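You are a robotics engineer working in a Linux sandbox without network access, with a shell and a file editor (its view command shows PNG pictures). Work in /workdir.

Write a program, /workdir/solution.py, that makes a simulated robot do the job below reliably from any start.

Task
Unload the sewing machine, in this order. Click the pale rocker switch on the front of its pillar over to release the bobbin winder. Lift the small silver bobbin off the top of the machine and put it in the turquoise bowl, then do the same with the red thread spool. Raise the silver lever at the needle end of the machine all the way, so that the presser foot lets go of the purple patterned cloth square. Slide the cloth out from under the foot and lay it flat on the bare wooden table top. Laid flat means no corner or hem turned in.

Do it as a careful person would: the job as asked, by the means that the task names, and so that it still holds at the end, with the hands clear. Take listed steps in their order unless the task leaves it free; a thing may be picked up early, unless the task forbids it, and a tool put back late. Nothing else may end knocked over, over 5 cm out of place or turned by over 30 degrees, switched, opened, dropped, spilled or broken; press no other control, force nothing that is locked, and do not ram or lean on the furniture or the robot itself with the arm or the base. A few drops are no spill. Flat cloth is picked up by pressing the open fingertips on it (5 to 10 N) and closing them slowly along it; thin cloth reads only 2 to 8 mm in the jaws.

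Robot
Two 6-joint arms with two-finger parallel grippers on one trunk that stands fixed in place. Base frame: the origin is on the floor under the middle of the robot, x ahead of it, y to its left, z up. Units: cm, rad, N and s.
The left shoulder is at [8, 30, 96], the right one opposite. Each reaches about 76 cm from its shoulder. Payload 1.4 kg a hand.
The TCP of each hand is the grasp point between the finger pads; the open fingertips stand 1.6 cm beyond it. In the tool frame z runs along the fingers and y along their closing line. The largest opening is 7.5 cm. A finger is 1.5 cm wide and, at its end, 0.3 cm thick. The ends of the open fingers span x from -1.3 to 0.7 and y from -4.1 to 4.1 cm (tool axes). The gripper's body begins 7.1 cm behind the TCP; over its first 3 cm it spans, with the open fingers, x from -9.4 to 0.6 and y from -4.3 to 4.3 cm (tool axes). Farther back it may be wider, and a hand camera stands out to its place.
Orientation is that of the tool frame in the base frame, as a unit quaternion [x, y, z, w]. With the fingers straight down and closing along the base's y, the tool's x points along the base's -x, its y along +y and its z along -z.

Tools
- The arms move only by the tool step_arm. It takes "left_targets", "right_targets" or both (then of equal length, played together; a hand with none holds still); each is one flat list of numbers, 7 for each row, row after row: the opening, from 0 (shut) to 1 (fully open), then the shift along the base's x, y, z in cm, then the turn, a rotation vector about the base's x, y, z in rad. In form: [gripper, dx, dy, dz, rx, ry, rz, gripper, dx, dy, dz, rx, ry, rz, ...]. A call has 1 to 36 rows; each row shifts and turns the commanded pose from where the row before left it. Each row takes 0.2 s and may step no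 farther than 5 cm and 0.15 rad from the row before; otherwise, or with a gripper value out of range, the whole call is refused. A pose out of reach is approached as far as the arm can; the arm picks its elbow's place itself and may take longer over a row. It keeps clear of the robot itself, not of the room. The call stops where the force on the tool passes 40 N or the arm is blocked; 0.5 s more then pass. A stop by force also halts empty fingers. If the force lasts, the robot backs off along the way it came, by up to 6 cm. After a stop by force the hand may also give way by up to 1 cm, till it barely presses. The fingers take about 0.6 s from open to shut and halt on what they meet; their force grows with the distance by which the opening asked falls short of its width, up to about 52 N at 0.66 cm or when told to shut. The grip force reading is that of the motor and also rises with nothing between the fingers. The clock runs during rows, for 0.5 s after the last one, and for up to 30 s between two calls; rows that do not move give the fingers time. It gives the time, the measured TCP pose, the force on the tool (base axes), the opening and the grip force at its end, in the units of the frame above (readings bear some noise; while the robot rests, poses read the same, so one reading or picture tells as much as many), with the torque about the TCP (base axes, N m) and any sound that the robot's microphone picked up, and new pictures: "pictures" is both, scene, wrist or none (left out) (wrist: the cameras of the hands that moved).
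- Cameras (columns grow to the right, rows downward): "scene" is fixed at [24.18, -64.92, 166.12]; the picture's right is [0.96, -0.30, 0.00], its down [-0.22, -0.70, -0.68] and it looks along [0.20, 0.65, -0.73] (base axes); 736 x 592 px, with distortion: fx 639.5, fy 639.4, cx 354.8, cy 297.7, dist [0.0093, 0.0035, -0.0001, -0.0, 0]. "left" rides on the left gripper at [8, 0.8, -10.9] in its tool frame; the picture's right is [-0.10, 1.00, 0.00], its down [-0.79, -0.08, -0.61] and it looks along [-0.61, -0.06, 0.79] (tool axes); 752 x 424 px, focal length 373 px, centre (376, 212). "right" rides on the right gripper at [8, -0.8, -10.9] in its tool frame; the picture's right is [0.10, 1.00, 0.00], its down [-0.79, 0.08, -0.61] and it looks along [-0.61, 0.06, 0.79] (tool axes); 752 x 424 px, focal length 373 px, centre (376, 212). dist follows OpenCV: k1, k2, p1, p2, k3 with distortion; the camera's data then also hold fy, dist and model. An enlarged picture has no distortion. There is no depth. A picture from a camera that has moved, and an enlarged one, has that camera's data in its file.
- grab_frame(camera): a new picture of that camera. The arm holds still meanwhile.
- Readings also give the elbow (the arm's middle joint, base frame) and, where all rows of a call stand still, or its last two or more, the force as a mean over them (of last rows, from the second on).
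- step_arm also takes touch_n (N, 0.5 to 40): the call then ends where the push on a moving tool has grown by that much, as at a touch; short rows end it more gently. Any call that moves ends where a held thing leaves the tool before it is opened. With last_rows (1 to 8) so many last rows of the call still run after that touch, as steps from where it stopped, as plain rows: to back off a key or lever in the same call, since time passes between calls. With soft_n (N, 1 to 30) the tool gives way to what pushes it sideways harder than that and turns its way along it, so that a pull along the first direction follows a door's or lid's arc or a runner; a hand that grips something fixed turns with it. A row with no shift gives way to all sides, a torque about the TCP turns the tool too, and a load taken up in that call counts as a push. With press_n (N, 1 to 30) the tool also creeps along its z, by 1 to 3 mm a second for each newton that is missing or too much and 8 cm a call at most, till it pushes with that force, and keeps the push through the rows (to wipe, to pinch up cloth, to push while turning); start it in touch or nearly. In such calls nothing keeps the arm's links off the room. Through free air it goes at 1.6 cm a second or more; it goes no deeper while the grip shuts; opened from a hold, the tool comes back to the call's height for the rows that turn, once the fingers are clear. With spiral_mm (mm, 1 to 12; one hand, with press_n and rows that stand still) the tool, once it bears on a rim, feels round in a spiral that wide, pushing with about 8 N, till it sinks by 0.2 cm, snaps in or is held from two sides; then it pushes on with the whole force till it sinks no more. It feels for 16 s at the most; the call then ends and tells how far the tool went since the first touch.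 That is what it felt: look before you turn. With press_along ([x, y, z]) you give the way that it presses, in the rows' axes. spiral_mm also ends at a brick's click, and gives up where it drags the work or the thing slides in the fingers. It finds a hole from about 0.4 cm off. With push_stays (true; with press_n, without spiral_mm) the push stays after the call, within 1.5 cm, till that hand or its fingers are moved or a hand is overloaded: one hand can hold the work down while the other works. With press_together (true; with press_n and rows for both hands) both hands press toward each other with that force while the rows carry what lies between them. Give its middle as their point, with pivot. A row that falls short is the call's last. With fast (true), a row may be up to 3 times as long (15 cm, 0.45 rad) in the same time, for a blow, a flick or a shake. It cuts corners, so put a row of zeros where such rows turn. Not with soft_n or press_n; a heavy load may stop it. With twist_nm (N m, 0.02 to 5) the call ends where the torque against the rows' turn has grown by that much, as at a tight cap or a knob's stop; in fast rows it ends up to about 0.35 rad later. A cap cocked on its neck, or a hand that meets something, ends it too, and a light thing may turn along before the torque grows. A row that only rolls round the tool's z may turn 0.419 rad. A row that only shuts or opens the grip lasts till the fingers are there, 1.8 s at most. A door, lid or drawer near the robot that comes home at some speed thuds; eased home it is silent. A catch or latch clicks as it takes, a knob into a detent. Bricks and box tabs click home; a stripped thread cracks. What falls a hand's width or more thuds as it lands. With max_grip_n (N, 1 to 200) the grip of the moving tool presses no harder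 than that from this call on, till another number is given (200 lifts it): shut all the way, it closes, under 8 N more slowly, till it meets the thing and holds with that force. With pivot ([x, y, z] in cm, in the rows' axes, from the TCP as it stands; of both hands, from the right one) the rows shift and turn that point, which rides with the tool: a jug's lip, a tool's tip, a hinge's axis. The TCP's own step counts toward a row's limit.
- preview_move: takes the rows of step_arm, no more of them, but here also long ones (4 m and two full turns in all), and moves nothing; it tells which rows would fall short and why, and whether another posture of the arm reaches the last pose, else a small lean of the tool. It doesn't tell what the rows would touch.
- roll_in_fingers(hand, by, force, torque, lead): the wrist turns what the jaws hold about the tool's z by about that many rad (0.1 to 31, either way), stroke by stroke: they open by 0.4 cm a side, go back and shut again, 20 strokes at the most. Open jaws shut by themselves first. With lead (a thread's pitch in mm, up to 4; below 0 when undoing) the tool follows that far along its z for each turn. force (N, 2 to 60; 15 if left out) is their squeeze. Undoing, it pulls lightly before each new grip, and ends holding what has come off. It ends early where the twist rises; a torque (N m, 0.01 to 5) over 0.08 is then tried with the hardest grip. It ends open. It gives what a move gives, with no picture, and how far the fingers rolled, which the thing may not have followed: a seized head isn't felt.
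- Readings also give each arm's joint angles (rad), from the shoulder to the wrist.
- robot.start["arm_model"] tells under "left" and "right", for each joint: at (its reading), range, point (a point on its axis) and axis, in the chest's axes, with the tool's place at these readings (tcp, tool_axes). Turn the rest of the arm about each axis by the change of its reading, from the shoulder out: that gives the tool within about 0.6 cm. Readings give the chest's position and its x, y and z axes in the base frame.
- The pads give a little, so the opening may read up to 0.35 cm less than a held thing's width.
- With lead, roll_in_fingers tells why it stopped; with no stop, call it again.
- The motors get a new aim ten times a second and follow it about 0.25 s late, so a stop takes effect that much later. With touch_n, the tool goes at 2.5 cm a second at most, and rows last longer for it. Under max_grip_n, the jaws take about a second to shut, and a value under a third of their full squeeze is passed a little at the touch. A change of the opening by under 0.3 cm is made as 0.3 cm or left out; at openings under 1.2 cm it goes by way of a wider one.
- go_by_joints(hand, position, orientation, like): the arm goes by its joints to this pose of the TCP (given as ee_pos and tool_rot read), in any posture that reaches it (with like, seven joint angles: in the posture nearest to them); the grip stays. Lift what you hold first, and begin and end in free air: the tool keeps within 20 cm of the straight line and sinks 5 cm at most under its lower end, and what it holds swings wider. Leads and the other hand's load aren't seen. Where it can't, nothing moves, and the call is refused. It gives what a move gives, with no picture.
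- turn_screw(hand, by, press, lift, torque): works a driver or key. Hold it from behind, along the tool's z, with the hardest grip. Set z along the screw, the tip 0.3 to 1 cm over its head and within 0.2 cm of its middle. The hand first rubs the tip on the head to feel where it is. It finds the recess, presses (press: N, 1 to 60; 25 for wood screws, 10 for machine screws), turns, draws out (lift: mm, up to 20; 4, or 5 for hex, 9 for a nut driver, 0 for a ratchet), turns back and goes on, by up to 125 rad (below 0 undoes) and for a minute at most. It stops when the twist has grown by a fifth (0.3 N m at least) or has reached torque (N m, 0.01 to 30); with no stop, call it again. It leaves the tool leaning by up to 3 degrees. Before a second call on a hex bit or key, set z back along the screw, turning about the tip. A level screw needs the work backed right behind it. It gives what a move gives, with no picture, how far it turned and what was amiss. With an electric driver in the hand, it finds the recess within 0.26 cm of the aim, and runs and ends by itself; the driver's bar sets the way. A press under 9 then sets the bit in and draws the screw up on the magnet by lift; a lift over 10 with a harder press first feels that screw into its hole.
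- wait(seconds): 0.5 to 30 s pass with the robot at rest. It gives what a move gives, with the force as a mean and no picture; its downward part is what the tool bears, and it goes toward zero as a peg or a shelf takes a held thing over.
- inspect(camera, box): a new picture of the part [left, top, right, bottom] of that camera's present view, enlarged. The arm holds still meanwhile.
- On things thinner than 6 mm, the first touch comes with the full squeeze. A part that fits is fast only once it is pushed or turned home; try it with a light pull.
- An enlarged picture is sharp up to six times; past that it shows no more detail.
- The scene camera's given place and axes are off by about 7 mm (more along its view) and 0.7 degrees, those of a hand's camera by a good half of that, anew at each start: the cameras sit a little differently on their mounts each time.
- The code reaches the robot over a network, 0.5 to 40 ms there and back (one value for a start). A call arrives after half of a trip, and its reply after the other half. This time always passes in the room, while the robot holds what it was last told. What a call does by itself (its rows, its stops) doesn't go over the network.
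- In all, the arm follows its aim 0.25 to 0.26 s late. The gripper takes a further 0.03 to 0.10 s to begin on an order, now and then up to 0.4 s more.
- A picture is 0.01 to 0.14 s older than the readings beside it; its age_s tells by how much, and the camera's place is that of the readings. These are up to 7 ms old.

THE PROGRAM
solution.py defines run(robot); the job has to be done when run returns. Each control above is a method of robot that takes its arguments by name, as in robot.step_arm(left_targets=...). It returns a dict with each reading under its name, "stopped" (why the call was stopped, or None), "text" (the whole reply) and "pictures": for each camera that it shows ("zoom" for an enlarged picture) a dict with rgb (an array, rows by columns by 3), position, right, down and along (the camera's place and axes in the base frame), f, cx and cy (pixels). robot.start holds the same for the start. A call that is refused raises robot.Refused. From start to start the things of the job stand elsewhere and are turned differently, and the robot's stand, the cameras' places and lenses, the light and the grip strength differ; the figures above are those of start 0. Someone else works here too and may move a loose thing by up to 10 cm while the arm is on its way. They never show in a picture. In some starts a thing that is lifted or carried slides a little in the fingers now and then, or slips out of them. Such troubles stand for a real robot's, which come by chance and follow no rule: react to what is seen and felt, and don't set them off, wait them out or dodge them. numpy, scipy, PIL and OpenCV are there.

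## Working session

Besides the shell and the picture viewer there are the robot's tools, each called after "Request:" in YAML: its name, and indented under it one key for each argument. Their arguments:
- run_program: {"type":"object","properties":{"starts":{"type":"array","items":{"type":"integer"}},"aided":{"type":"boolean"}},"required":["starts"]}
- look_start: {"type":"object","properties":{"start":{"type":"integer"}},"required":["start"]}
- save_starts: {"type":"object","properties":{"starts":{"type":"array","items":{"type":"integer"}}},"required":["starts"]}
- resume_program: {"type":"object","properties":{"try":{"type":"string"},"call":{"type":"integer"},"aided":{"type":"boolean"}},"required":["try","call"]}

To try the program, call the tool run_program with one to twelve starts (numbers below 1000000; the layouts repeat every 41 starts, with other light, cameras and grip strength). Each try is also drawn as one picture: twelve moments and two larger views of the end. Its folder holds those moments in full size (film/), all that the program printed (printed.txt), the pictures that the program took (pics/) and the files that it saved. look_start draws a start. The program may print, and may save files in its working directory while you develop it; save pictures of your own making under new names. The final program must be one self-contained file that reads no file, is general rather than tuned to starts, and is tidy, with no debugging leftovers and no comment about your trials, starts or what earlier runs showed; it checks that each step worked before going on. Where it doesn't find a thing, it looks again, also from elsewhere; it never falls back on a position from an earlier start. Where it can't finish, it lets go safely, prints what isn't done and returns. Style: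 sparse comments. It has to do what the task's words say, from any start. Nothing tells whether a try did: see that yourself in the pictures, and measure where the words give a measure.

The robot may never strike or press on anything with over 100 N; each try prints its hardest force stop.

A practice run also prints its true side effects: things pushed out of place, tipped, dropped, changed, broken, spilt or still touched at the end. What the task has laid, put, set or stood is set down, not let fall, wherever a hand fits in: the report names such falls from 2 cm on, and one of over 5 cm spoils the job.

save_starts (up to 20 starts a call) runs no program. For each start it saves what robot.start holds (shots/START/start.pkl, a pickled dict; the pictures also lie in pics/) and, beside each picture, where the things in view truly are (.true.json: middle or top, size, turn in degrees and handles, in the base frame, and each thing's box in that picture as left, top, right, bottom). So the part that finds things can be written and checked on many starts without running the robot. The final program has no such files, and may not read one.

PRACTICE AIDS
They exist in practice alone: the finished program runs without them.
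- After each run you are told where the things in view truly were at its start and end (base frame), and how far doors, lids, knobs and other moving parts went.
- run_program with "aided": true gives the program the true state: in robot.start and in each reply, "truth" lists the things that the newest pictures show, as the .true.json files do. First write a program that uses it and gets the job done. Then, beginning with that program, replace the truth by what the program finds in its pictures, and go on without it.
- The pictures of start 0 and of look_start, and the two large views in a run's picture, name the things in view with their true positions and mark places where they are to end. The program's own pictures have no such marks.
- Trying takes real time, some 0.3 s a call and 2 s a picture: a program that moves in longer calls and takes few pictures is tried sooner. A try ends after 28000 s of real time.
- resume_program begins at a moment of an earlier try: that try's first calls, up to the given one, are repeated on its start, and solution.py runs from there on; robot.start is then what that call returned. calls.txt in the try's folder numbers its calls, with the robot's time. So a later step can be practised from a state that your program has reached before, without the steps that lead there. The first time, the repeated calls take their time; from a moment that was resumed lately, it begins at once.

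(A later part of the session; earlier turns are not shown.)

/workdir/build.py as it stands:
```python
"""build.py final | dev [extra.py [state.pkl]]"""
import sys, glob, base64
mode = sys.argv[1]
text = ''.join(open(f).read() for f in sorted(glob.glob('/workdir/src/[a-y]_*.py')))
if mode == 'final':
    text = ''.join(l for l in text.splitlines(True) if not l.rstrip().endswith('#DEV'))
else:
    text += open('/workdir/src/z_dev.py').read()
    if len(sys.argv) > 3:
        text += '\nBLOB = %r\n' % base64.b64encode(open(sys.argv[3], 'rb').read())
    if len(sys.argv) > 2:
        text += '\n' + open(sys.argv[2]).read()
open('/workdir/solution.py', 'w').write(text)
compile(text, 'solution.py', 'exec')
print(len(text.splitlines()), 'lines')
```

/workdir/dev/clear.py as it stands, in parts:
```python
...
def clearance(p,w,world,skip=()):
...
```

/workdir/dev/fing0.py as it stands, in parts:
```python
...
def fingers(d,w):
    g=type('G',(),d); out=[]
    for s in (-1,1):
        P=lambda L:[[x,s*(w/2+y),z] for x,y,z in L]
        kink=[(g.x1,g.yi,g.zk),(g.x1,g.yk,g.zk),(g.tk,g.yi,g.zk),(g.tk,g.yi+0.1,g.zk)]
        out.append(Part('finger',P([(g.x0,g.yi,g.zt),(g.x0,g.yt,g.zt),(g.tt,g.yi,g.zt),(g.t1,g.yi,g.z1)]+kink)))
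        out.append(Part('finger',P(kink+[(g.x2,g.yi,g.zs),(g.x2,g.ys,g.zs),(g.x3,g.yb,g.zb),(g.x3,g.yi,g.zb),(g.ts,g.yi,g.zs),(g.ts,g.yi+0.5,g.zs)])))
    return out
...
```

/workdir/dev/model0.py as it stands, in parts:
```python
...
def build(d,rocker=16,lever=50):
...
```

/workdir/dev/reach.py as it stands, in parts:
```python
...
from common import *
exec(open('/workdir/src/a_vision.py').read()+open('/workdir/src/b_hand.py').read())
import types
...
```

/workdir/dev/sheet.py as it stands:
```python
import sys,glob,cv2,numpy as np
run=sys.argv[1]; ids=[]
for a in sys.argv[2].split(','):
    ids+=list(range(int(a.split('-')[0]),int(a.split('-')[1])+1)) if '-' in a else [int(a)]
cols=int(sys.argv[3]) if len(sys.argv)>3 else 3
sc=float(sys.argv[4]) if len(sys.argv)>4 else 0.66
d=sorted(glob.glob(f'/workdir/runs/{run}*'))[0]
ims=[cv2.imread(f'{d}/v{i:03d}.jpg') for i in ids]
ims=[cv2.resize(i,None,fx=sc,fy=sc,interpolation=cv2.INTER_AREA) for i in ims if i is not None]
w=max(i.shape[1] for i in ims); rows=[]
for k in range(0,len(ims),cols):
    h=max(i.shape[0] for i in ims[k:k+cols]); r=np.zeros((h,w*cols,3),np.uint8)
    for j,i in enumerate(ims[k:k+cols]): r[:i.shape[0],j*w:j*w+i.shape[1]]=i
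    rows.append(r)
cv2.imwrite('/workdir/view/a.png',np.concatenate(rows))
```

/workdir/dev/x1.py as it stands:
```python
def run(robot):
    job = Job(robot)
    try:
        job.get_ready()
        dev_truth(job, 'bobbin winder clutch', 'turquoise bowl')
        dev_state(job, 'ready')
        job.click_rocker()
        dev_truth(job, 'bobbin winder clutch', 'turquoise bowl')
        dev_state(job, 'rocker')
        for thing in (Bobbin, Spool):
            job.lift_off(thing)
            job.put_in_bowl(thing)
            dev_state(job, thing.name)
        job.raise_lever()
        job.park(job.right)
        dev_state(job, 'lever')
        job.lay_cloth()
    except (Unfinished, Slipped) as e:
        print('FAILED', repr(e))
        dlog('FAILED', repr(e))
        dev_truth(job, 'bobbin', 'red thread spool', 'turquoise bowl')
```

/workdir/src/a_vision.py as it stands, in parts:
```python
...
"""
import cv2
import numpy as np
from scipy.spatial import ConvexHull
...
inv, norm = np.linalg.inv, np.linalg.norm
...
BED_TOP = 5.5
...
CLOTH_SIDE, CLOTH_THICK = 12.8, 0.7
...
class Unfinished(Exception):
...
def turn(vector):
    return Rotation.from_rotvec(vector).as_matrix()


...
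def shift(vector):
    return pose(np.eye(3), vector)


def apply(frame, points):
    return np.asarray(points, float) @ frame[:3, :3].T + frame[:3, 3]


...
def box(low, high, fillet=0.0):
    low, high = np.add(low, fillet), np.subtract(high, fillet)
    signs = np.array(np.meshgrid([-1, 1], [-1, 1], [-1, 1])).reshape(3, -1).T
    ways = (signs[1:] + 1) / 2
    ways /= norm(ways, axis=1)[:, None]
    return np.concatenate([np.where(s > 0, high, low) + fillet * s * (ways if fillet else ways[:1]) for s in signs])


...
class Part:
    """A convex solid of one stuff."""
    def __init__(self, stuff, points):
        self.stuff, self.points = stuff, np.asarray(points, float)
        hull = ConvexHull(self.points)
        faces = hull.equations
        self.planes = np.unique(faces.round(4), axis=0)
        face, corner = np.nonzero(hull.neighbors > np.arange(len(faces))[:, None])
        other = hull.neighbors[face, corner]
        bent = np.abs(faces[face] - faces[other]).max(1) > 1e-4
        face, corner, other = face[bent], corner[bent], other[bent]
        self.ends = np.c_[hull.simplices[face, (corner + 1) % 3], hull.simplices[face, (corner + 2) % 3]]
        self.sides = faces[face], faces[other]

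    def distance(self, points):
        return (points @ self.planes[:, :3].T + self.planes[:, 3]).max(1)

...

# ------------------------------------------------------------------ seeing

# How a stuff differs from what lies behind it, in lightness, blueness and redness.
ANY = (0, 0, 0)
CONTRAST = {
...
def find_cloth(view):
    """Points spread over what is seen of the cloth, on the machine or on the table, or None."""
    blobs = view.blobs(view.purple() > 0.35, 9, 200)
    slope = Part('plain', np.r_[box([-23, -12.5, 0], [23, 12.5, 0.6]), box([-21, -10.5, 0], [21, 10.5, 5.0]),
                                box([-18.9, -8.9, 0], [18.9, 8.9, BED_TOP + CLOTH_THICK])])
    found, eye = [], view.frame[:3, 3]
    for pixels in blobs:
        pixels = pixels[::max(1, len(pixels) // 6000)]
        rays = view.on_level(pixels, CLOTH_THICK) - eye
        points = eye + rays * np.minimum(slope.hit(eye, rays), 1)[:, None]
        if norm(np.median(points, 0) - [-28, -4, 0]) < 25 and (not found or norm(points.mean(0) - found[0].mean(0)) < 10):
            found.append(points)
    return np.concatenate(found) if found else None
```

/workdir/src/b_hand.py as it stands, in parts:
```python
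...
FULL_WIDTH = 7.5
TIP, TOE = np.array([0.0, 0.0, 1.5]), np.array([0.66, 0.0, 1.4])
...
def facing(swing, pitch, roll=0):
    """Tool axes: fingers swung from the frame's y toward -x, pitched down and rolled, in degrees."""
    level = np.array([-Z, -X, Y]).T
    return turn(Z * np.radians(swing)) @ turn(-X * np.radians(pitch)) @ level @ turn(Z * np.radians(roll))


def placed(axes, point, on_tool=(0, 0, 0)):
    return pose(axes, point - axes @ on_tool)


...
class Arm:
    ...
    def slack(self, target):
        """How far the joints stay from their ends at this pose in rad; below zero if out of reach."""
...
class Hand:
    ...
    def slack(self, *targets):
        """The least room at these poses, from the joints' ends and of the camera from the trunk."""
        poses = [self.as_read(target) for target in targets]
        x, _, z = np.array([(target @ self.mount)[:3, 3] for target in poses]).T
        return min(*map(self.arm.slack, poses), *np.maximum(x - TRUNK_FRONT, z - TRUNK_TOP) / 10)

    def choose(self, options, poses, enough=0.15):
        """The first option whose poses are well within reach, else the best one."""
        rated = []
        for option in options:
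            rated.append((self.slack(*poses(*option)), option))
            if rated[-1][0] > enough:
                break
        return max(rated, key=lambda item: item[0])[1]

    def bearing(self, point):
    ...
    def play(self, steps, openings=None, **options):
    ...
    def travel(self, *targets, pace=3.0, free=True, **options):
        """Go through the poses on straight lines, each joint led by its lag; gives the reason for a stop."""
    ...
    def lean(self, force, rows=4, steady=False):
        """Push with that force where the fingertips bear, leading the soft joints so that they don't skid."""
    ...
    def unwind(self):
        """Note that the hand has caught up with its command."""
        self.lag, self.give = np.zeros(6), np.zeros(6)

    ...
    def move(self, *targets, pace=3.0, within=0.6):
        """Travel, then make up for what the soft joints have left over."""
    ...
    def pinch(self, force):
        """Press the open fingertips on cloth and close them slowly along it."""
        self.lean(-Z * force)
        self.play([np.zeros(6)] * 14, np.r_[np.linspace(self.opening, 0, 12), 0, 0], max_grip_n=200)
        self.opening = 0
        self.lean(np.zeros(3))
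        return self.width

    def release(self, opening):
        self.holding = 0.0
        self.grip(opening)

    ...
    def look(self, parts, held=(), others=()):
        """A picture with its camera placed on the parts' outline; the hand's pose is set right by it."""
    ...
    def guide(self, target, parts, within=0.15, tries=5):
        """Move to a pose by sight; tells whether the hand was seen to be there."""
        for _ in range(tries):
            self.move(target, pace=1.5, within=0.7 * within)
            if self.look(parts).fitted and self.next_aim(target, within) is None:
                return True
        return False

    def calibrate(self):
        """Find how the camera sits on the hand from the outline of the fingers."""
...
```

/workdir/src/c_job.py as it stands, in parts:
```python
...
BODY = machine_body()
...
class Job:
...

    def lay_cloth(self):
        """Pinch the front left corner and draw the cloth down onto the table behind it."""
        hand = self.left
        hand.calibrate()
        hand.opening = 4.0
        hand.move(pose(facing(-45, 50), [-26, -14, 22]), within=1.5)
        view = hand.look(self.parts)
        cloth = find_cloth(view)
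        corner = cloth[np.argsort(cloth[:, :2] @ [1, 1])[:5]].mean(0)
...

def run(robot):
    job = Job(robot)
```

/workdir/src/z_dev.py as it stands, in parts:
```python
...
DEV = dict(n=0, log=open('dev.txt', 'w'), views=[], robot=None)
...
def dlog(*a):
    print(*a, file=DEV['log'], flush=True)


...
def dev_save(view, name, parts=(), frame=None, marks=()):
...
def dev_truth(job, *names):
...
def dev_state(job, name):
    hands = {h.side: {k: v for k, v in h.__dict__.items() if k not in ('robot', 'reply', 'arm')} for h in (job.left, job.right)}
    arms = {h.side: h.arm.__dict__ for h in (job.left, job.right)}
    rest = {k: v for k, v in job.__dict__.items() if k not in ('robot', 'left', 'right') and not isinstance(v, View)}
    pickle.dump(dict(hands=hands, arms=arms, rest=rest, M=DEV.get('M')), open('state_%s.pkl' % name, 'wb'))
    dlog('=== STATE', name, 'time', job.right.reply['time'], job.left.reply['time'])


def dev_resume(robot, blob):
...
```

```bash
cd /workdir && grep -av "  err " runs/028_start4/dev.txt | sed -n '1,/STATE lever gripped/p' | cut -c1-190
```

```text
t2.6 l 10 d [-3.61  3.97 17.46] 22  -> [ 26.92  34.01 105.99] pitch 70 w 7.49 g 0.0 F [ 1.4 -0.4  1.5] 
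t6.1 r 15 d [-13.57 -19.87  15.73] 45  -> [ 25.91 -49.83 103.75] pitch 70 w 7.49 g 0.2 F [ 0.4  1.  -1.4] 
machine [56.98 -3.8  76.  ] q 0.890728476821192 bowl [  8.41 -20.67  -0.  ]
t8.4 r 3 d [0. 0. 0.] 0  -> [ 10.27 -54.58  27.77] pitch 70 w 7.49 g 0.0 F [-0.77  1.07 -1.8 ] 
t9.9 r 3 d [0. 0. 0.] 0  -> [ 10.27 -54.6   27.78] pitch 70 w 2.51 g 0.0 F [-0.   -0.14 -0.8 ] 
  mount v3 q 0.57 [-0.01 -0.1   0.04] [0.05 0.   0.01]
t13.8 r 16 d [22.81 30.89 -4.98] 78  -> [  4.98 -17.02  22.88] pitch 35 w 0.0 g 41.8 F [-2.35 -3.59 -0.7 ] 
  look v4 q 0.77 moved [-0.75 -0.43  0.86] drift [-0.75 -0.43  0.86] skew [-0.68 -2.05 -1.08] at [  4.23 -17.45  23.74]
  TRUTH bobbin winder clutch [11.03 -4.24 19.  ] {'now': 16.0} 
  TRUTH turquoise bowl [  8.41 -20.72   2.5 ] {'tilt': 0} 
=== STATE ready time 13.8 2.6
t16.1 r 8 d [ 9.02  1.18 -3.64] 33  -> [  9.6  -10.05  20.19] pitch -0 w 0.0 g 42.1 F [-2.91 -2.32  2.2 ] 
  look v6 q 0.53 moved [-0.76 -0.25  0.21] drift [-1.51 -0.68  1.07] skew [-1.05 -2.29 -0.77] at [  8.84 -10.31  20.4 ]
t17.8 r 5 d [ 3.37  1.47 -0.58] 1  -> [10.5  -6.98 20.31] pitch -1 w 0.0 g 41.9 F [-1.5  -2.75  1.6 ] 
t18.9 r 3 d [-0.36 -0.   -0.5 ] 1  -> [10.42 -7.05 20.06] pitch -0 w 0.0 g 42.6 F [1.91 0.77 0.1 ] 
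  look v7 q 0.53 moved [ 0.23 -0.11  0.03] drift [-1.28 -0.79  1.1 ] skew [-1.13 -2.14 -1.03] at [10.64 -7.16 20.09]
t20.2 r 3 d [0.04 0.42 0.39] 1  -> [10.4  -7.09 19.88] pitch 1 w 0.0 g 42.2 F [-0.86 -1.41  0.9 ] 
t21.3 r 3 d [0.12 0.   0.4 ] 1  -> [10.33 -7.05 19.91] pitch 0 w 0.0 g 41.5 F [-0.93 -2.05 -1.4 ] 
t22.4 r 3 d [ 0.13 -0.23  0.18] 1  -> [10.48 -7.03 20.08] pitch 0 w 0.0 g 41.5 F [ 0.2  -1.77 -0.2 ] 
  look v8 q 0.54 moved [-0.03 -0.04 -0.02] drift [-1.31 -0.83  1.07] skew [-1.14 -2.05 -1.1 ] at [10.45 -7.06 20.05]
t24.3 r 6 d [ 0.99  0.87 -0.68] 2  -> [10.54 -5.98 20.07] pitch 0 w 0.0 g 42.0 F [-4.29 -7.89  1.8 ] 
t26.0 r 6 d [0.26 0.64 1.15] 2  -> [10.52 -5.72 20.26] pitch 0 w 0.0 g 42.4 F [-2.67 -9.25  1.6 ]  heard: click
t27.7 r 6 d [-0.26 -0.64 -1.16] 2  -> [10.57 -5.75 20.22] pitch 0 w 0.0 g 41.9 F [-3.14 -5.64  1.5 ] 
t29.0 r 4 d [-4.17 -2.73  0.59] 1  -> [  9.61 -10.18  19.71] pitch 0 w 0.0 g 41.6 F [ 3.    4.37 -1.3 ] 
  look v9 q 0.61 moved [-0.18  0.06  0.01] drift [-1.49 -0.77  1.08] skew [-1.37 -1.92 -1.07] at [  9.43 -10.11  19.72]
  TRUTH bobbin winder clutch [11.03 -4.24 19.1 ] {'now': 0.0} 
  TRUTH turquoise bowl [  8.41 -20.72   2.5 ] {'tilt': 0} 
=== STATE rocker time 29.0 2.6
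t31.1 r 7 d [2.98 2.24 7.21] 8  -> [ 9.88 -6.95 27.96] pitch 5 w 3.61 g 0.1 F [-2.14 -3.95  0.4 ] 
  look v11 q 0.49 moved [ 0.19 -0.01 -0.03] drift [-1.3  -0.77  1.05] skew [-1.25 -1.95 -1.18] at [10.06 -6.96 27.93]
t32.8 r 5 d [ 3.71  1.88 -0.81] 1  -> [11.62 -3.03 27.16] pitch 5 w 3.61 g 0.1 F [-4.   -7.61 -0.7 ] 
t34.0 r 3 d [-0.06 -0.04  0.53] 1  -> [11.53 -2.99 27.27] pitch 5 w 3.61 g 0.0 F [-0.78 -0.35  0.1 ] 
  look v12 q 0.47 moved [-0.05  0.   -0.09] drift [-1.35 -0.77  0.95] skew [-1.2  -1.99 -1.14] at [11.48 -2.99 27.17]
t35.5 r 4 d [ 2.7   1.54 -0.92] 1  -> [12.32 -0.09 26.7 ] pitch 5 w 3.61 g 0.1 F [-2.01 -4.66 -0.8 ] 
t36.6 r 3 d [ 0.11 -0.36  0.66] 1  -> [12.52 -0.19 26.76] pitch 5 w 3.61 g 0.0 F [-1.35 -0.91 -0.8 ] 
  look v13 q 0.44 moved [-0.14 -0.01 -0.08] drift [-1.49 -0.78  0.87] skew [-0.83 -2.23 -0.75] at [12.38 -0.2  26.68]
t37.9 r 3 d [-0.4   0.1  -0.98] 2  -> [12.24 -0.29 26.22] pitch 6 w 3.61 g 0.0 F [1.28 0.42 0.3 ] 
t39.0 r 3 d [ 0.02 -0.01  0.14] 1  -> [12.33 -0.29 26.16] pitch 6 w 3.61 g 0.0 F [ 0.07 -0.92 -0.3 ] 
  look v14 q 0.48 moved [ 0.2  -0.1   0.01] drift [-1.29 -0.88  0.88] skew [-0.86 -2.28 -0.77] at [12.54 -0.39 26.17]
t41.1 r 3 d [0. 0. 0.] 0 {'max_grip_n': 25} -> [12.38 -0.43 25.98] pitch 6 w 2.01 g 23.1 F [-0.3  -2.54 -1.5 ] 
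=== STATE gripped time 41.1 2.6
t42.8 r 6 d [0.41 0.11 2.64] 4  -> [12.44 -0.38 26.1 ] pitch 6 w 2.01 g 23.3 F [-1.14 -1.97 -2.2 ] 
t44.5 r 6 d [0.25 0.07 2.69] 4 {'press_n': 4.0, 'press_along': [0.0, 0.0, 1.0]} -> [12.74  0.14 30.96] pitch -0 w 2.01 g 23.0 F [ 0.57  0.42 -2.4 ] 
  TRUTH bobbin [12.87  0.57 30.2 ] {'tilt': 6} 
t48.6 r 17 d [-20.69 -12.32 -20.08] 72  -> [  6.31 -22.91  12.71] pitch 68 w 2.01 g 23.6 F [-1.21 -0.63  0.6 ] 
t49.7 r 3 d [ 0.15 -0.19 -1.58] 2  -> [  6.44 -23.2   10.99] pitch 70 w 2.01 g 23.3 F [-2.56 -2.25 -0.3 ] 
  look v16 q 0.98 moved [-0.06 -0.05 -0.14] drift [-1.35 -0.94  0.75] skew [-0.63 -2.08 -0.76] at [  6.38 -23.26  10.86]
  bowl [  8.15 -20.84   0.  ]
t51.4 r 5 d [ 3.02  0.68 -3.34] 1  -> [  8.23 -20.75   7.68] pitch 70 w 2.01 g 22.9 F [-2.56 -3.24 -0.2 ] 
  look v18 q 0.96 moved [ 0.04 -0.08 -0.08] drift [-1.31 -1.01  0.67] skew [-0.67 -2.04 -0.71] at [  8.26 -20.82   7.6 ]
  bowl [  8.2  -20.95   0.  ]
t53.3 r 6 d [ 0.56 -0.07 -6.07] 1  -> [  8.99 -20.09   2.76] pitch 70 w 2.01 g 22.8 F [-4.33 -3.16  5.5 ] 
  TRUTH bobbin [  8.98 -19.73   1.6 ] {'tilt': 65} 
  TRUTH turquoise bowl [  8.41 -20.72   2.5 ] {'tilt': 0} 
t54.6 r 3 d [0. 0. 0.] 0  -> [  9.16 -20.09   2.75] pitch 69 w 3.15 g 0.0 F [-2.98 -1.68  6.4 ] 
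t56.4 r 6 d [-4.16 -0.43 10.02] 1  -> [  6.45 -23.29  10.99] pitch 70 w 3.19 g 0.0 F [2.21 2.89 1.  ] 
  look v21 q 0.97 moved [0.03 0.01 0.05] drift [-1.28 -1.    0.71] skew [-0.52 -2.1  -0.39] at [  6.49 -23.27  11.03]
  TRUTH bobbin [  9.26 -18.88   1.4 ] {'tilt': 90} 
  TRUTH turquoise bowl [  8.41 -20.44   2.5 ] {'tilt': 0} 
=== STATE bobbin time 56.4 2.6
t60.2 r 16 d [ 9.33 14.78 16.78] 67  -> [ 2.48 -6.84 27.96] pitch 6 w 5.51 g 0.0 F [-1.44 -3.95 -1.2 ] 
  look v23 q 0.53 moved [-0.1   0.1   0.25] drift [-1.37 -0.9   0.97] skew [-0.5  -2.13 -0.57] at [ 2.38 -6.74 28.22]
t61.9 r 5 d [ 3.77  1.67 -0.21] 1  -> [ 3.97 -2.82 28.37] pitch 5 w 5.51 g 0.1 F [-1.65 -4.45 -1.3 ] 
t63.0 r 3 d [-0.26 -0.23 -0.23] 1  -> [ 3.96 -2.93 28.03] pitch 6 w 5.51 g 0.0 F [-0.36 -1.48 -1.3 ] 
  look v24 q 0.56 moved [-0.03  0.05 -0.03] drift [-1.4  -0.85  0.93] skew [-0.38 -2.04 -0.49] at [ 3.94 -2.87 27.99]
t64.4 r 4 d [ 2.94  1.45 -0.29] 1  -> [ 5.01 -0.09 27.87] pitch 5 w 5.51 g 0.0 F [-1.58 -4.52 -0.5 ] 
t65.5 r 3 d [-0.28 -0.06 -0.01] 1  -> [ 4.99 -0.16 27.75] pitch 5 w 5.51 g 0.1 F [-0.44 -1.84 -0.6 ] 
  look v25 q 0.39 moved [ 0.07  0.05 -0.04] drift [-1.33 -0.8   0.9 ] skew [-0.34 -2.01 -0.52] at [ 5.06 -0.11 27.72]
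t66.8 r 3 d [-0.34 -0.11 -0.68] 2  -> [ 4.91 -0.36 26.78] pitch 8 w 5.51 g 0.0 F [-0.93 -1.48 -1.6 ] 
  look v26 q 0.37 moved [ 0.03  0.02 -0.  ] drift [-1.3  -0.78  0.9 ] skew [-0.31 -1.94 -0.6 ] at [ 4.94 -0.34 26.78]
t69.7 r 3 d [0. 0. 0.] 0 {'max_grip_n': 25} -> [ 4.91 -0.31 26.82] pitch 8 w 2.89 g 21.4 F [-0.51 -2.61  0.4 ] 
=== STATE gripped time 69.7 2.6
t71.5 r 6 d [0.43 0.17 2.55] 4  -> [ 4.93 -0.22 27.08] pitch 7 w 2.89 g 21.3 F [-0.93 -1.48 -2.3 ] 
t73.2 r 6 d [0.27 0.11 2.61] 4 {'press_n': 4.0, 'press_along': [0.0, 0.0, 1.0]} -> [ 5.22  0.43 32.45] pitch 1 w 2.89 g 21.8 F [ 0.21 -0.07 -2.9 ] 
  TRUTH red thread spool [ 5.23  0.57 32.1 ] {'tilt': 4} 
t77.4 r 18 d [-15.87 -17.87 -21.56] 72  -> [  6.06 -23.59  12.51] pitch 69 w 2.89 g 21.1 F [-3.98 -3.8  -1.2 ] 
  look v28 q 0.98 moved [-0.03 -0.1  -0.07] drift [-1.33 -0.88  0.83] skew [-0.52 -1.99 -0.59] at [  6.03 -23.7   12.44]
  bowl [  8.25 -20.55   0.  ]
t79.5 r 7 d [ 3.74  0.92 -4.89] 1  -> [  8.09 -20.74   7.44] pitch 70 w 2.89 g 21.6 F [-2.08 -4.58  0.4 ] 
  look v30 q 0.92 moved [ 0.14 -0.16 -0.2 ] drift [-1.19 -1.04  0.63] skew [-0.65 -2.01 -0.54] at [  8.23 -20.91   7.24]
  bowl [  8.13 -20.59   0.  ]
t81.1 r 5 d [-0.85  0.18 -4.56] 1  -> [  8.23 -20.53   4.08] pitch 69 w 2.89 g 22.2 F [0.5  0.07 5.8 ] 
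  TRUTH red thread spool [  8.41 -20.15   3.4 ] {'tilt': 70} 
  TRUTH turquoise bowl [  8.41 -20.44   2.5 ] {'tilt': 0} 
t82.5 r 3 d [0. 0. 0.] 0  -> [  8.04 -20.75   3.43] pitch 69 w 4.07 g 0.1 F [-0.93 -1.48  2.7 ] 
t84.3 r 6 d [-2.25 -0.4   9.41] 1  -> [  6.63 -22.59  11.52] pitch 70 w 4.07 g 0.1 F [ 2.57  3.38 -0.6 ] 
  look v33 q 0.97 moved [0.04 0.17 0.02] drift [-1.15 -0.88  0.65] skew [-0.57 -2.08 -0.38] at [  6.67 -22.42  11.54]
  TRUTH red thread spool [  7.99 -20.15   2.9 ] {'tilt': 50} 
  TRUTH turquoise bowl [  8.41 -20.44   2.5 ] {'tilt': 0} 
=== STATE spool time 84.3 2.6
t88.8 r 19 d [-7.64 33.59  1.37] 72  -> [-22.81  -4.1   13.78] pitch 4 w 2.96 g 0.0 F [ 0.41 -3.26  1.6 ] 
  look v35 q 0.56 moved [-0.27 -0.01 -0.12] drift [-1.42 -0.89  0.53] skew [-2.02 -0.78  0.9 ] at [-23.08  -4.12  13.66]
t90.4 r 5 d [ 3.91  0.09 -0.47] 3  -> [-20.25  -1.31  13.15] pitch 3 w 2.96 g 0.0 F [ 1.11 -3.82  1.5 ] 
t91.5 r 3 d [-0.2   0.2   0.71] 2  -> [-20.42  -1.26  13.43] pitch 3 w 2.96 g 0.1 F [0.28 0.28 2.  ] 
  look v36 q 0.44 moved [ 0.   -0.05  0.06] drift [-1.42 -0.94  0.58] skew [-1.88 -0.84  0.8 ] at [-20.41  -1.31  13.48]
t93.0 r 4 d [ 2.73  0.2  -0.9 ] 2  -> [-18.63   0.74  13.05] pitch 3 w 2.96 g 0.2 F [-0.38 -4.17  2.4 ] 
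t94.1 r 3 d [-0.31 -0.03  0.66] 2  -> [-18.7    0.57  13.13] pitch 3 w 2.96 g 0.0 F [-0.13  2.55 -0.3 ] 
t95.3 r 3 d [0.06 0.48 0.71] 2  -> [-18.89   0.79  13.49] pitch 2 w 2.96 g 0.0 F [ 0.21  0.35 -1.  ] 
  look v37 q 0.55 moved [-0.11 -0.03  0.04] drift [-1.53 -0.97  0.63] skew [-1.67 -0.89  0.83] at [-19.01   0.76  13.54]
t97.1 r 3 d [0. 0. 0.] 0 {'max_grip_n': 40} -> [-18.94   0.72  13.43] pitch 2 w 0.99 g 36.7 F [-0.07  0.35 -0.3 ] 
=== STATE lever gripped time 97.1 2.6
```

```bash
cd /workdir && python3 - <<'E'
p='src/a_vision.py'; s=open(p).read()
s=s.replace("""        self.sides = faces[face], faces[other]

""","""        self.sides, self.triangles = (faces[face], faces[other]), self.points[hull.simplices]

    def surface(self, spacing=0.7):
        found = []
        for a, b, c in self.triangles:
            count = int(max(norm(b - a), norm(c - a), norm(c - b)) / spacing) + 1
            i, j = np.nonzero(np.add.outer(np.arange(count + 1), np.arange(count + 1)) <= count)
            found.append(a + np.outer(i / count, b - a) + np.outer(j / count, c - a))
        points = np.concatenate(found)
        return points[np.unique((points / spacing).round(), axis=0, return_index=True)[1]]

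""")
s=s.replace("""

# ------------------------------------------------------------------ seeing
""",'''

@lru_cache(None)
def hand_points(width):
    """Points all over the fingers, the gripper's body and the camera, in the tool frame."""
    finger = np.r_[box([-0.3, 0, 1.5], [0.7, 0.3, 1.6]), box([-9.1, 0, -7.1], [0.8, 2.35, -5])] + Y * width / 2
    camera = box([-1.3, -1.3, -2.6], [1.3, 1.3, 0]) @ turn(Y * 0.656) + [8, 0, -10.9]
    solids = finger, finger * [1, -1, 1], camera, box([-9.4, -4.3, -16], [0.6, 4.3, -7.1]), box([0, -1, -13], [8, 1, -12])
    return np.concatenate([Part('plain', points).surface() for points in solids])


# ------------------------------------------------------------------ seeing
''')
s=s.replace("import cv2\n","from functools import lru_cache\n\nimport cv2\n")
open(p,'w').write(s)

p='src/b_hand.py'; s=open(p).read()
s=s.replace('''    def choose(self, options, poses, enough=0.15):
        """The first option whose poses are well within reach, else the best one."""
        rated = []
        for option in options:
            rated.append((self.slack(*poses(*option)), option))
            if rated[-1][0] > enough:
                break
        return max(rated, key=lambda item: item[0])[1]
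''','''    def clearance(self, targets, obstacles):
        points = np.concatenate([apply(target, hand_points(width)) for target in targets for width in (self.opening, 1)])
        return min(part.distance(points).min() for part in obstacles)

    def choose(self, options, poses, enough=0.15, obstacles=()):
        """The first option whose poses are well within reach and clear of the obstacles, else the best one."""
        rated = []
        for option in options:
            targets = poses(*option)
            room = self.clearance(targets, obstacles) / 10 if obstacles else 1
            rated.append((min(room, self.slack(*targets)), option))
            if rated[-1][0] > enough:
                break
        dlog('  chose', max(rated, key=lambda item: item[0]))  #DEV
        return max(rated, key=lambda item: item[0])[1]

    def watch(self, point, distance, angles):
        """Go to where the camera has the point in plain view, ahead of the fingers."""
        def poses(swing, pitch):
            return [placed(facing(swing, pitch), point, apply(self.mount, distance * (Z - 0.28 * Y)))]
        self.move(*poses(*self.choose(angles, poses, 0.25)), within=2.0)
''')
s=s.replace('''        self.play([np.zeros(6)] * 14, np.r_[np.linspace(self.opening, 0, 12), 0, 0], max_grip_n=200)
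        self.opening = 0
        self.lean(np.zeros(3))
        return self.width
''','''        openings, self.opening = np.r_[np.linspace(self.opening, 0, 12), 0, 0], 0
        if self.play([np.zeros(6)] * 14, openings, max_grip_n=200):
            self.unwind()
        self.lean(np.zeros(3))
        return self.width
''')
open(p,'w').write(s)

p='src/c_job.py'; s=open(p).read()
a=s.index("    def lay_cloth(self):"); b=s.index("def run(robot):")
s=s[:a]+'''    def see_cloth(self):
        hand = self.left
        hand.opening = FULL_WIDTH
        hand.watch([-27, -3, 2], 36, [(-15, 75), (-30, 75), (-45, 70), (-60, 65)])
        view = hand.look(self.parts)
        cloth = find_cloth(view)
        dev_save(view, 'cloth', marks=cloth[::60])  #DEV
        return cloth

    def lay_cloth(self):
        """Pinch the front left corner and draw the cloth down onto the table behind it."""
        hand = self.left
        hand.calibrate()
        cloth = self.see_cloth()
        corner = cloth[np.argsort(cloth[:, :2] @ [1, 1])[:5]].mean(0)
        dlog('  corner', corner, 'middle', cloth.mean(0))  #DEV
        spot = np.r_[corner[:2] + [3.7, 3.1], BED_TOP + CLOTH_THICK]
        hand.opening = 4.0
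        start = hand.choose([(-50, pitch) for pitch in (50, 40, 35, 30, 25, 22)],
                            lambda *angles: [placed(facing(*angles), spot, TOE)], 0.12, BODY[2:])
        axes = facing(*start)

        def path(*end):
            stages = ((0.15, [-22.5, -6, 6.5]), (0.55, [-27, -6, 2.5]), (0.85, [-31.5, -6, 0.9]), (1, [-36.5, -6, 0.9]))
            return [placed(facing(*np.add(start, part * np.subtract(end, start))), place, TOE) for part, place in stages]
        end = hand.choose([(-45, 58), (-45, 65), (-30, 65), (-30, 75), (-30, 85), (-15, 85)], path)
        hand.move(placed(axes, spot + [-5, -5, 6], TOE), placed(axes, spot + Z * 2 - axes[:, 2] * 2, TOE))
        hand.look(self.parts)
        hand.guide(placed(axes, spot + Z, TOE), self.parts, 0.3)
        hand.travel(placed(axes, spot, TOE), free=False)
        hand.pinch(6)
        dev_state(self, 'pinched')  #DEV
        dev_truth(self, 'unsewn pot holder')  #DEV
        if hand.width < 0.1:
            raise Unfinished('the cloth could not be pinched')
        for target in path(*end):
            hand.travel(target, pace=1.0)
        dev_truth(self, 'unsewn pot holder')  #DEV
        hand.release(4.5)
        hand.travel(shift(Z * 6) @ hand.tool)
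        self.see_cloth()
        dev_truth(self, 'unsewn pot holder')  #DEV


'''+s[b:]
open(p,'w').write(s)
E
cat > dev/x2.py <<'E'
def run(robot):
    job = dev_resume(robot, BLOB)
    job.lay_cloth()
E
cat > dev/res.sh <<'E'
#!/bin/bash
# res.sh RUN STATE xN : build for resuming, print the call number
cd /workdir
python3 build.py dev dev/$3.py runs/$1/state_$2.pkl
t=$(grep -a "=== STATE $2 time" runs/$1/dev.txt | tail -1 | awk '{print ($(NF-1)>$NF)?$(NF-1):$NF}')
grep -a -A2 " $t s" runs/$1/calls.txt
E
chmod +x dev/res.sh; dev/res.sh 028_start4 lever x2
```

```text
1071 lines
95 117.9 s step_arm
96 119.1 s step_arm
97 119.1 s grab_frame
```

Request:
resume_program:
  try: "028_start4"
  call: 95
  aided: true

```text
start 4: the program ran to its end; ended at 152 s after 25 calls; force stops 0; side effects: none; picture: runs/029_start4/film.png
truly, at the start (base frame, cm): bobbin winder clutch middle [62.8, -15.0, 95.0], turned to 16.0 degrees (shut 0.0, open 16.0); bobbin middle [66.8, -13.1, 101.2], turned -135.0 degrees; turquoise bowl middle [49.3, -24.8, 78.5], turned -119.0 degrees; red thread spool middle [61.5, -7.8, 102.4], turned -135.0 degrees; unsewn pot holder middle [48.2, 3.2, 81.8], its own corners [[38.8, 3.6, 81.9], [47.7, -5.6, 81.8], [57.2, 2.8, 81.8], [48.4, 12.0, 81.8]], 100% lying open; mending table top [33.2, 21.9, 76.0], turned -45.0 degrees; iron heat dial middle [37.8, 35.7, 83.9], turned to 0.0 degrees (shut 0.0, open 270.0); iron middle [36.8, 36.8, 83.6], turned -45.0 degrees; blue thread spool middle [63.6, -35.4, 78.2], turned -135.0 degrees; stitch length knob middle [62.4, -15.4, 89.0], turned to 0.0 degrees (shut 0.0, open 180.0); iron cord middle [25.3, 59.9, 80.9]; presser foot middle [49.2, 5.4, 83.7], slid to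 1.2 (shut 0.0, open 1.2); thread tension knob middle [45.7, 2.6, 94.5], turned to 0.0 degrees (shut 0.0, open 240.0); sewing machine middle [58.0, -4.2, 88.7], turned -45.0 degrees; sewing machine flywheel middle [70.4, -16.6, 96.5], turned to -0.0 degrees (shut 0.0, open 360.0); thread drawer middle [62.5, -23.8, 62.8], slid to 0.0 (shut 0.0, open 32.8)
truly, at the end (base frame, cm): bobbin winder clutch middle [62.8, -15.0, 95.1], turned to 0.0 degrees (shut 0.0, open 16.0); bobbin middle [51.4, -24.1, 77.4], turned -81.0 degrees; turquoise bowl middle [49.5, -24.6, 78.5], turned -117.0 degrees; red thread spool middle [49.4, -24.1, 78.9], turned -152.0 degrees; presser foot lever middle [45.8, 9.7, 92.0], turned to 0.0 degrees (shut 0.0, open 50.0); unsewn pot holder middle [31.8, 17.2, 76.4], its own corners [[22.7, 19.3, 76.5], [29.3, 9.0, 76.3], [40.5, 14.9, 76.3], [33.6, 25.5, 76.3]], 100% lying open; mending table top [33.2, 21.9, 76.0], turned -45.0 degrees; thread tension knob middle [45.7, 2.6, 94.5], turned to 0.0 degrees (shut 0.0, open 240.0); presser foot middle [49.2, 5.4, 84.9], slid to 0.0 (shut 0.0, open 1.2); iron heat dial middle [37.8, 35.7, 83.9], turned to 0.0 degrees (shut 0.0, open 270.0); iron middle [36.8, 36.8, 83.6], turned -45.0 degrees; sewing machine middle [58.0, -4.2, 88.7], turned -45.0 degrees
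truly, parts that move: bobbin winder clutch turns from 0 (shut) to 16 (open) degrees: 16 at the start, -0 to 16 on the way, 0 at the end; iron heat dial turns from 0 (shut) to 270 (open) degrees: 0 at the start, 0 to 0 on the way, 0 at the end; stitch length knob turns from 0 (shut) to 180 (open) degrees: 0 at the start, 0 to 0 on the way, 0 at the end; presser foot slides from 0 (shut) to 12 (open) mm: 12 at the start, 0 to 12 on the way, 0 at the end; thread tension knob turns from 0 (shut) to 240 (open) degrees: 0 at the start, 0 to 0 on the way, 0 at the end; sewing machine flywheel turns from 0 (shut) to 360 (open) degrees: -0 at the start, -0 to -0 on the way, -0 at the end; thread drawer slides from 0 (shut) to 328 (open) mm: 0 at the start, 0 to 0 on the way, 0 at the end; sewing machine crank turns from 0 (shut) to 360 (open) degrees: -0 at the start, -0 to -0 on the way, -0 at the end
```

```bash
cd /workdir && grep -av "  err " runs/029_start4/dev.txt | cut -c1-200; python3 dev/sheet.py 029 4,6,7,8,9,10,11,12 3 0.62
```

```text
t119.0 l 3 d [0. 0. 0.] 0  -> [-48.04   5.69  29.88] pitch 70 w 7.49 g 0.1 F [ 0.85 -0.43  0.3 ] 
t120.4 l 3 d [0. 0. 0.] 0  -> [-48.01   5.68  29.88] pitch 70 w 2.51 g 0.0 F [1.7  0.27 0.7 ] 
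  mount v2 q 0.72 [ 0.33 -0.02 -0.26] [ 0.02  0.03 -0.05]
  chose (np.float64(0.27875325148689134), (-30, 75))
t123.2 l 11 d [ -2.41 -23.71  -6.59] 7  -> [-33.16 -12.67  23.33] pitch 75 w 7.49 g 0.1 F [-3.25  0.3  -2.9 ] 
  look v3 q 0.96 moved [-1.32  0.24 -0.49] drift [-1.32  0.24 -0.49] skew [-2.8  -0.78  2.37] at [-34.48 -12.43  22.84]
  corner [-19.31  -8.3    5.97] middle [-14.1   -4.03   6.19]
  chose (np.float64(0.1404015200991668), (-50, 25))
  chose (np.float64(0.2163278921158664), (-30, 85))
t126.9 l 15 d [ 15.96  -7.94 -12.38] 53  -> [-17.64  -6.87  10.58] pitch 25 w 3.99 g 0.1 F [-2.83 -0.41  1.5 ] 
  look v5 q 0.79 moved [ 0.19 -0.17 -0.4 ] drift [-1.13  0.08 -0.89] skew [-2.12  0.51  3.77] at [-17.46  -7.04  10.18]
t128.4 l 4 d [ 1.75  0.17 -1.75] 2  -> [-16.23  -5.7    8.39] pitch 25 w 3.99 g 0.0 F [-2.61  0.37  1.5 ] 
  look v6 q 0.54 moved [ 0.05  0.01 -0.  ] drift [-1.08  0.09 -0.9 ] skew [-2.21  0.53  3.9 ] at [-16.18  -5.69   8.38]
t129.6 l 3 d [-0.52  0.1  -1.38] 1  -> [-16.18  -5.9    7.43] pitch 25 w 3.99 g 0.2 F [0.64 0.21 2.5 ] 
t131.3 l 6 d [-2.21  1.85 -3.84] 10  -> [-16.49  -5.97   6.78] pitch 26 w 3.99 g 0.1 F [ 1.7  -0.01  5.8 ] 
t136.3 l 14 d [0. 0. 0.] 0 {'max_grip_n': 200} -> [-16.49  -6.05   6.79] pitch 26 w 0.23 g 49.3 F [-0.98  1.14  5.3 ] 
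t138.0 l 6 d [ 2.26 -1.9   3.79] 10  -> [-16.36  -6.     7.13] pitch 25 w 0.23 g 49.9 F [-1.13 -0.56  2.  ] 
=== STATE pinched time 0 138.0
  TRUTH unsewn pot holder [-12.66  -1.77   5.9 ] {'lies_open': 0.95, 'top_z': 82.3} [[-19.1, -8.2, 5.9], [-8.1, -8.3, 5.8], [-5.9, 4.2, 5.8], [-18.6, 3.7, 5.8]]
t140.4 l 9 d [-5.12  4.28  0.91] 10  -> [-23.07  -6.39   7.52] pitch 35 w 0.23 g 48.7 F [ 1.69 -0.72  0.2 ] 
t142.5 l 8 d [-2.51  3.17 -3.61] 25  -> [-27.07  -6.08   4.22] pitch 58 w 0.23 g 48.6 F [-0.78 -0.35  0.5 ] 
t144.4 l 7 d [-2.83  3.27 -1.72] 19  -> [-31.11  -5.67   2.58] pitch 76 w 0.23 g 48.8 F [-2.83 -0.69  1.1 ] 
t146.6 l 8 d [-3.81  3.83 -0.15] 10  -> [-36.43  -5.56   2.24] pitch 85 w 0.23 g 48.8 F [ 3.81 -0.87 -0.8 ] 
  TRUTH unsewn pot holder [-33.59  -3.46   0.5 ] {'lies_open': 0.99, 'top_z': 77.9} [[-40.2, -9.3, 0.8], [-30.1, -10.7, 0.3], [-25.9, 1.1, 0.3], [-38.3, 3.3, 0.3]]
t148.0 l 3 d [0. 0. 0.] 0  -> [-36.68  -5.58   2.21] pitch 86 w 4.52 g 0.0 F [ 2.41  0.55 -0.2 ] 
t149.5 l 5 d [ 0.3  -0.13  6.22] 1  -> [-36.78  -5.62   8.13] pitch 86 w 4.52 g 0.1 F [-0.14  0.14 -1.9 ] 
  chose (np.float64(0.2871584513590322), (-30, 75))
t151.6 l 8 d [-2.75 -7.39 14.74] 11  -> [-33.32 -12.76  23.22] pitch 75 w 7.49 g 0.0 F [-3.03  1.22 -2.3 ] 
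  look v9 q 0.97 moved [-0.22  0.18  0.21] drift [-1.3   0.26 -0.68] skew [-2.71 -1.15  2.42] at [-33.54 -12.59  23.44]
  TRUTH unsewn pot holder [-33.66  -3.39   0.4 ] {'lies_open': 1.0, 'top_z': 77.0} [[-41.6, -8.3, 0.5], [-29.6, -11.0, 0.3], [-25.9, 1.1, 0.3], [-38.3, 3.7, 0.3]][ WARN:0@0.020] global loadsave.cpp:275 findDecoder imread_('/workdir/runs/029_start4/v012.jpg'): can't open/read file: check file path/integrity
```

View /workdir/view/a.png

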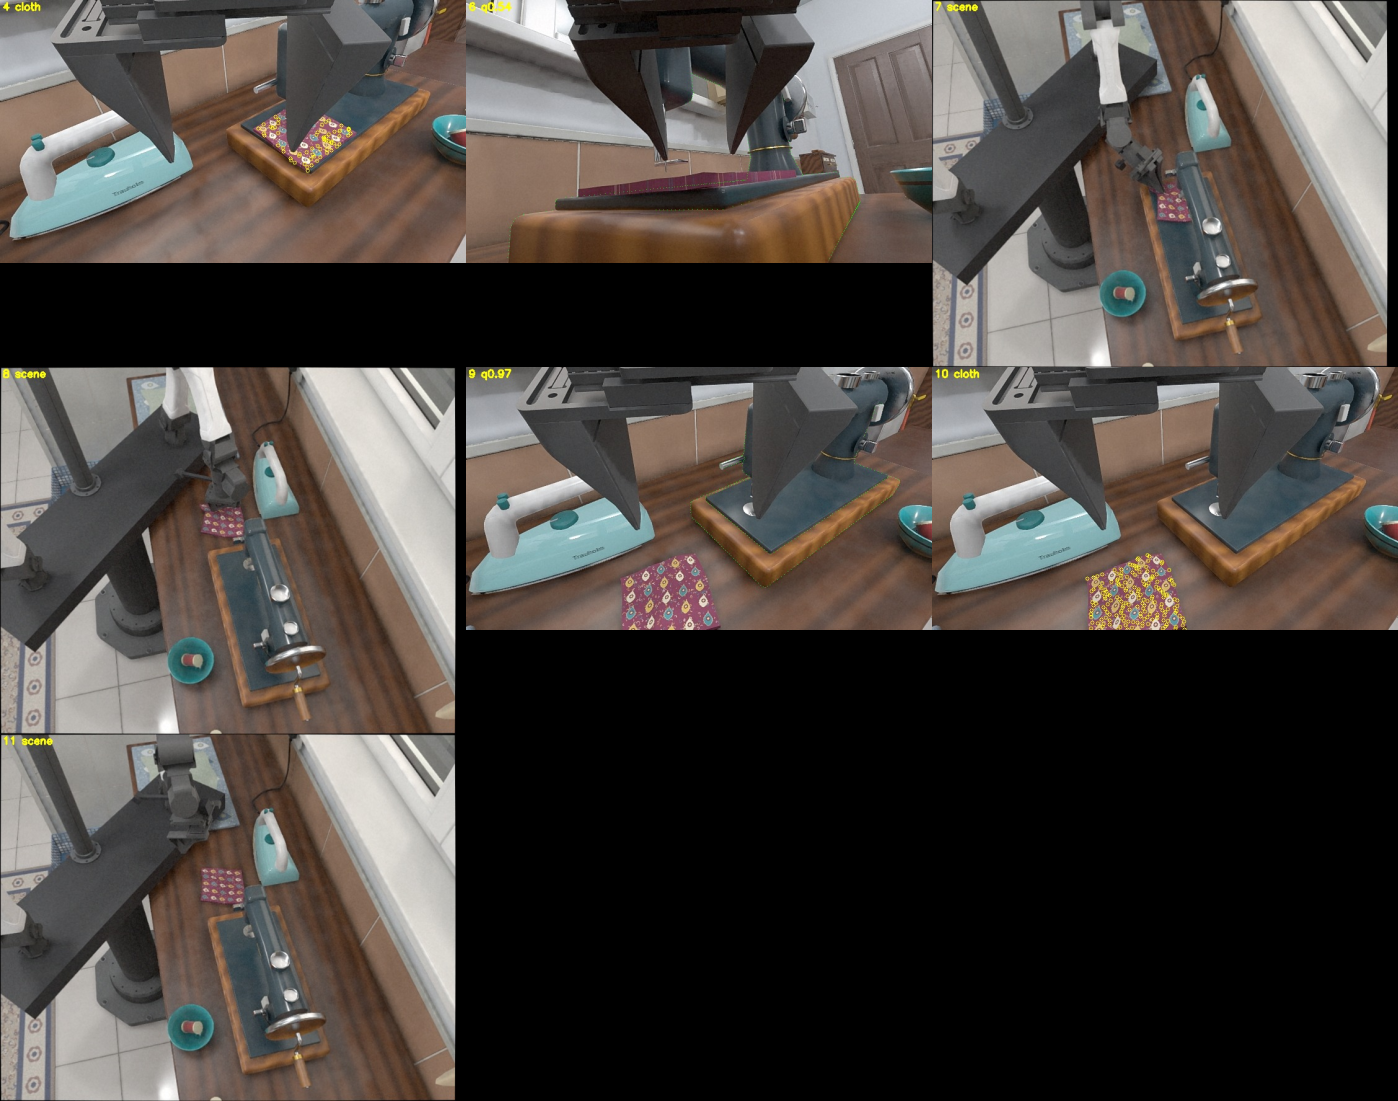

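```bash
cd /workdir && python3 - <<'E'
p='src/a_vision.py'; s=open(p).read()
s+='''

def corners_of(points):
    """The four points that span the most of a flat patch, in order round it."""
    hull = points[ConvexHull(points[:, :2]).vertices]
    fours = hull[list(combinations(range(0, len(hull), 1 + len(hull) // 45), 4))]
    return fours[np.cross(fours[:, 2] - fours[:, 0], fours[:, 3] - fours[:, 1])[:, 2].argmax()]
'''
s=s.replace("from functools import lru_cache\n","from functools import lru_cache\nfrom itertools import combinations\n")
s=s.replace("""        pixels = pixels[::max(1, len(pixels) // 6000)]
""","")
open(p,'w').write(s)
p='src/c_job.py'; s=open(p).read()
s=s.replace('''    def see_cloth(self):
        hand = self.left
        hand.opening = FULL_WIDTH
        hand.watch([-27, -3, 2], 36, [(-15, 75), (-30, 75), (-45, 70), (-60, 65)])
        view = hand.look(self.parts)
        cloth = find_cloth(view)
        dev_save(view, 'cloth', marks=cloth[::60])  #DEV
''','''    def see_cloth(self, place):
        hand = self.left
        hand.opening = FULL_WIDTH
        hand.watch(place, 38, [(-30, 80), (-45, 75), (-15, 80), (-45, 65), (-60, 65)])
        view = hand.look(self.parts)
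        cloth = find_cloth(view)
        c = corners_of(cloth)  #DEV
        dev_save(view, 'cloth', marks=c)  #DEV
        dlog('  CLOTH', c.round(1).tolist(), 'sides', norm(c - np.roll(c, 1, 0), axis=1))  #DEV
''')
s=s.replace("cloth = self.see_cloth()","cloth = self.see_cloth([-16, -5, BED_TOP])")
s=s.replace("        self.see_cloth()\n","        self.see_cloth([-33, -4, 0])\n")
open(p,'w').write(s)
E
python3 build.py dev dev/x1.py
```

```text
1096 lines
```

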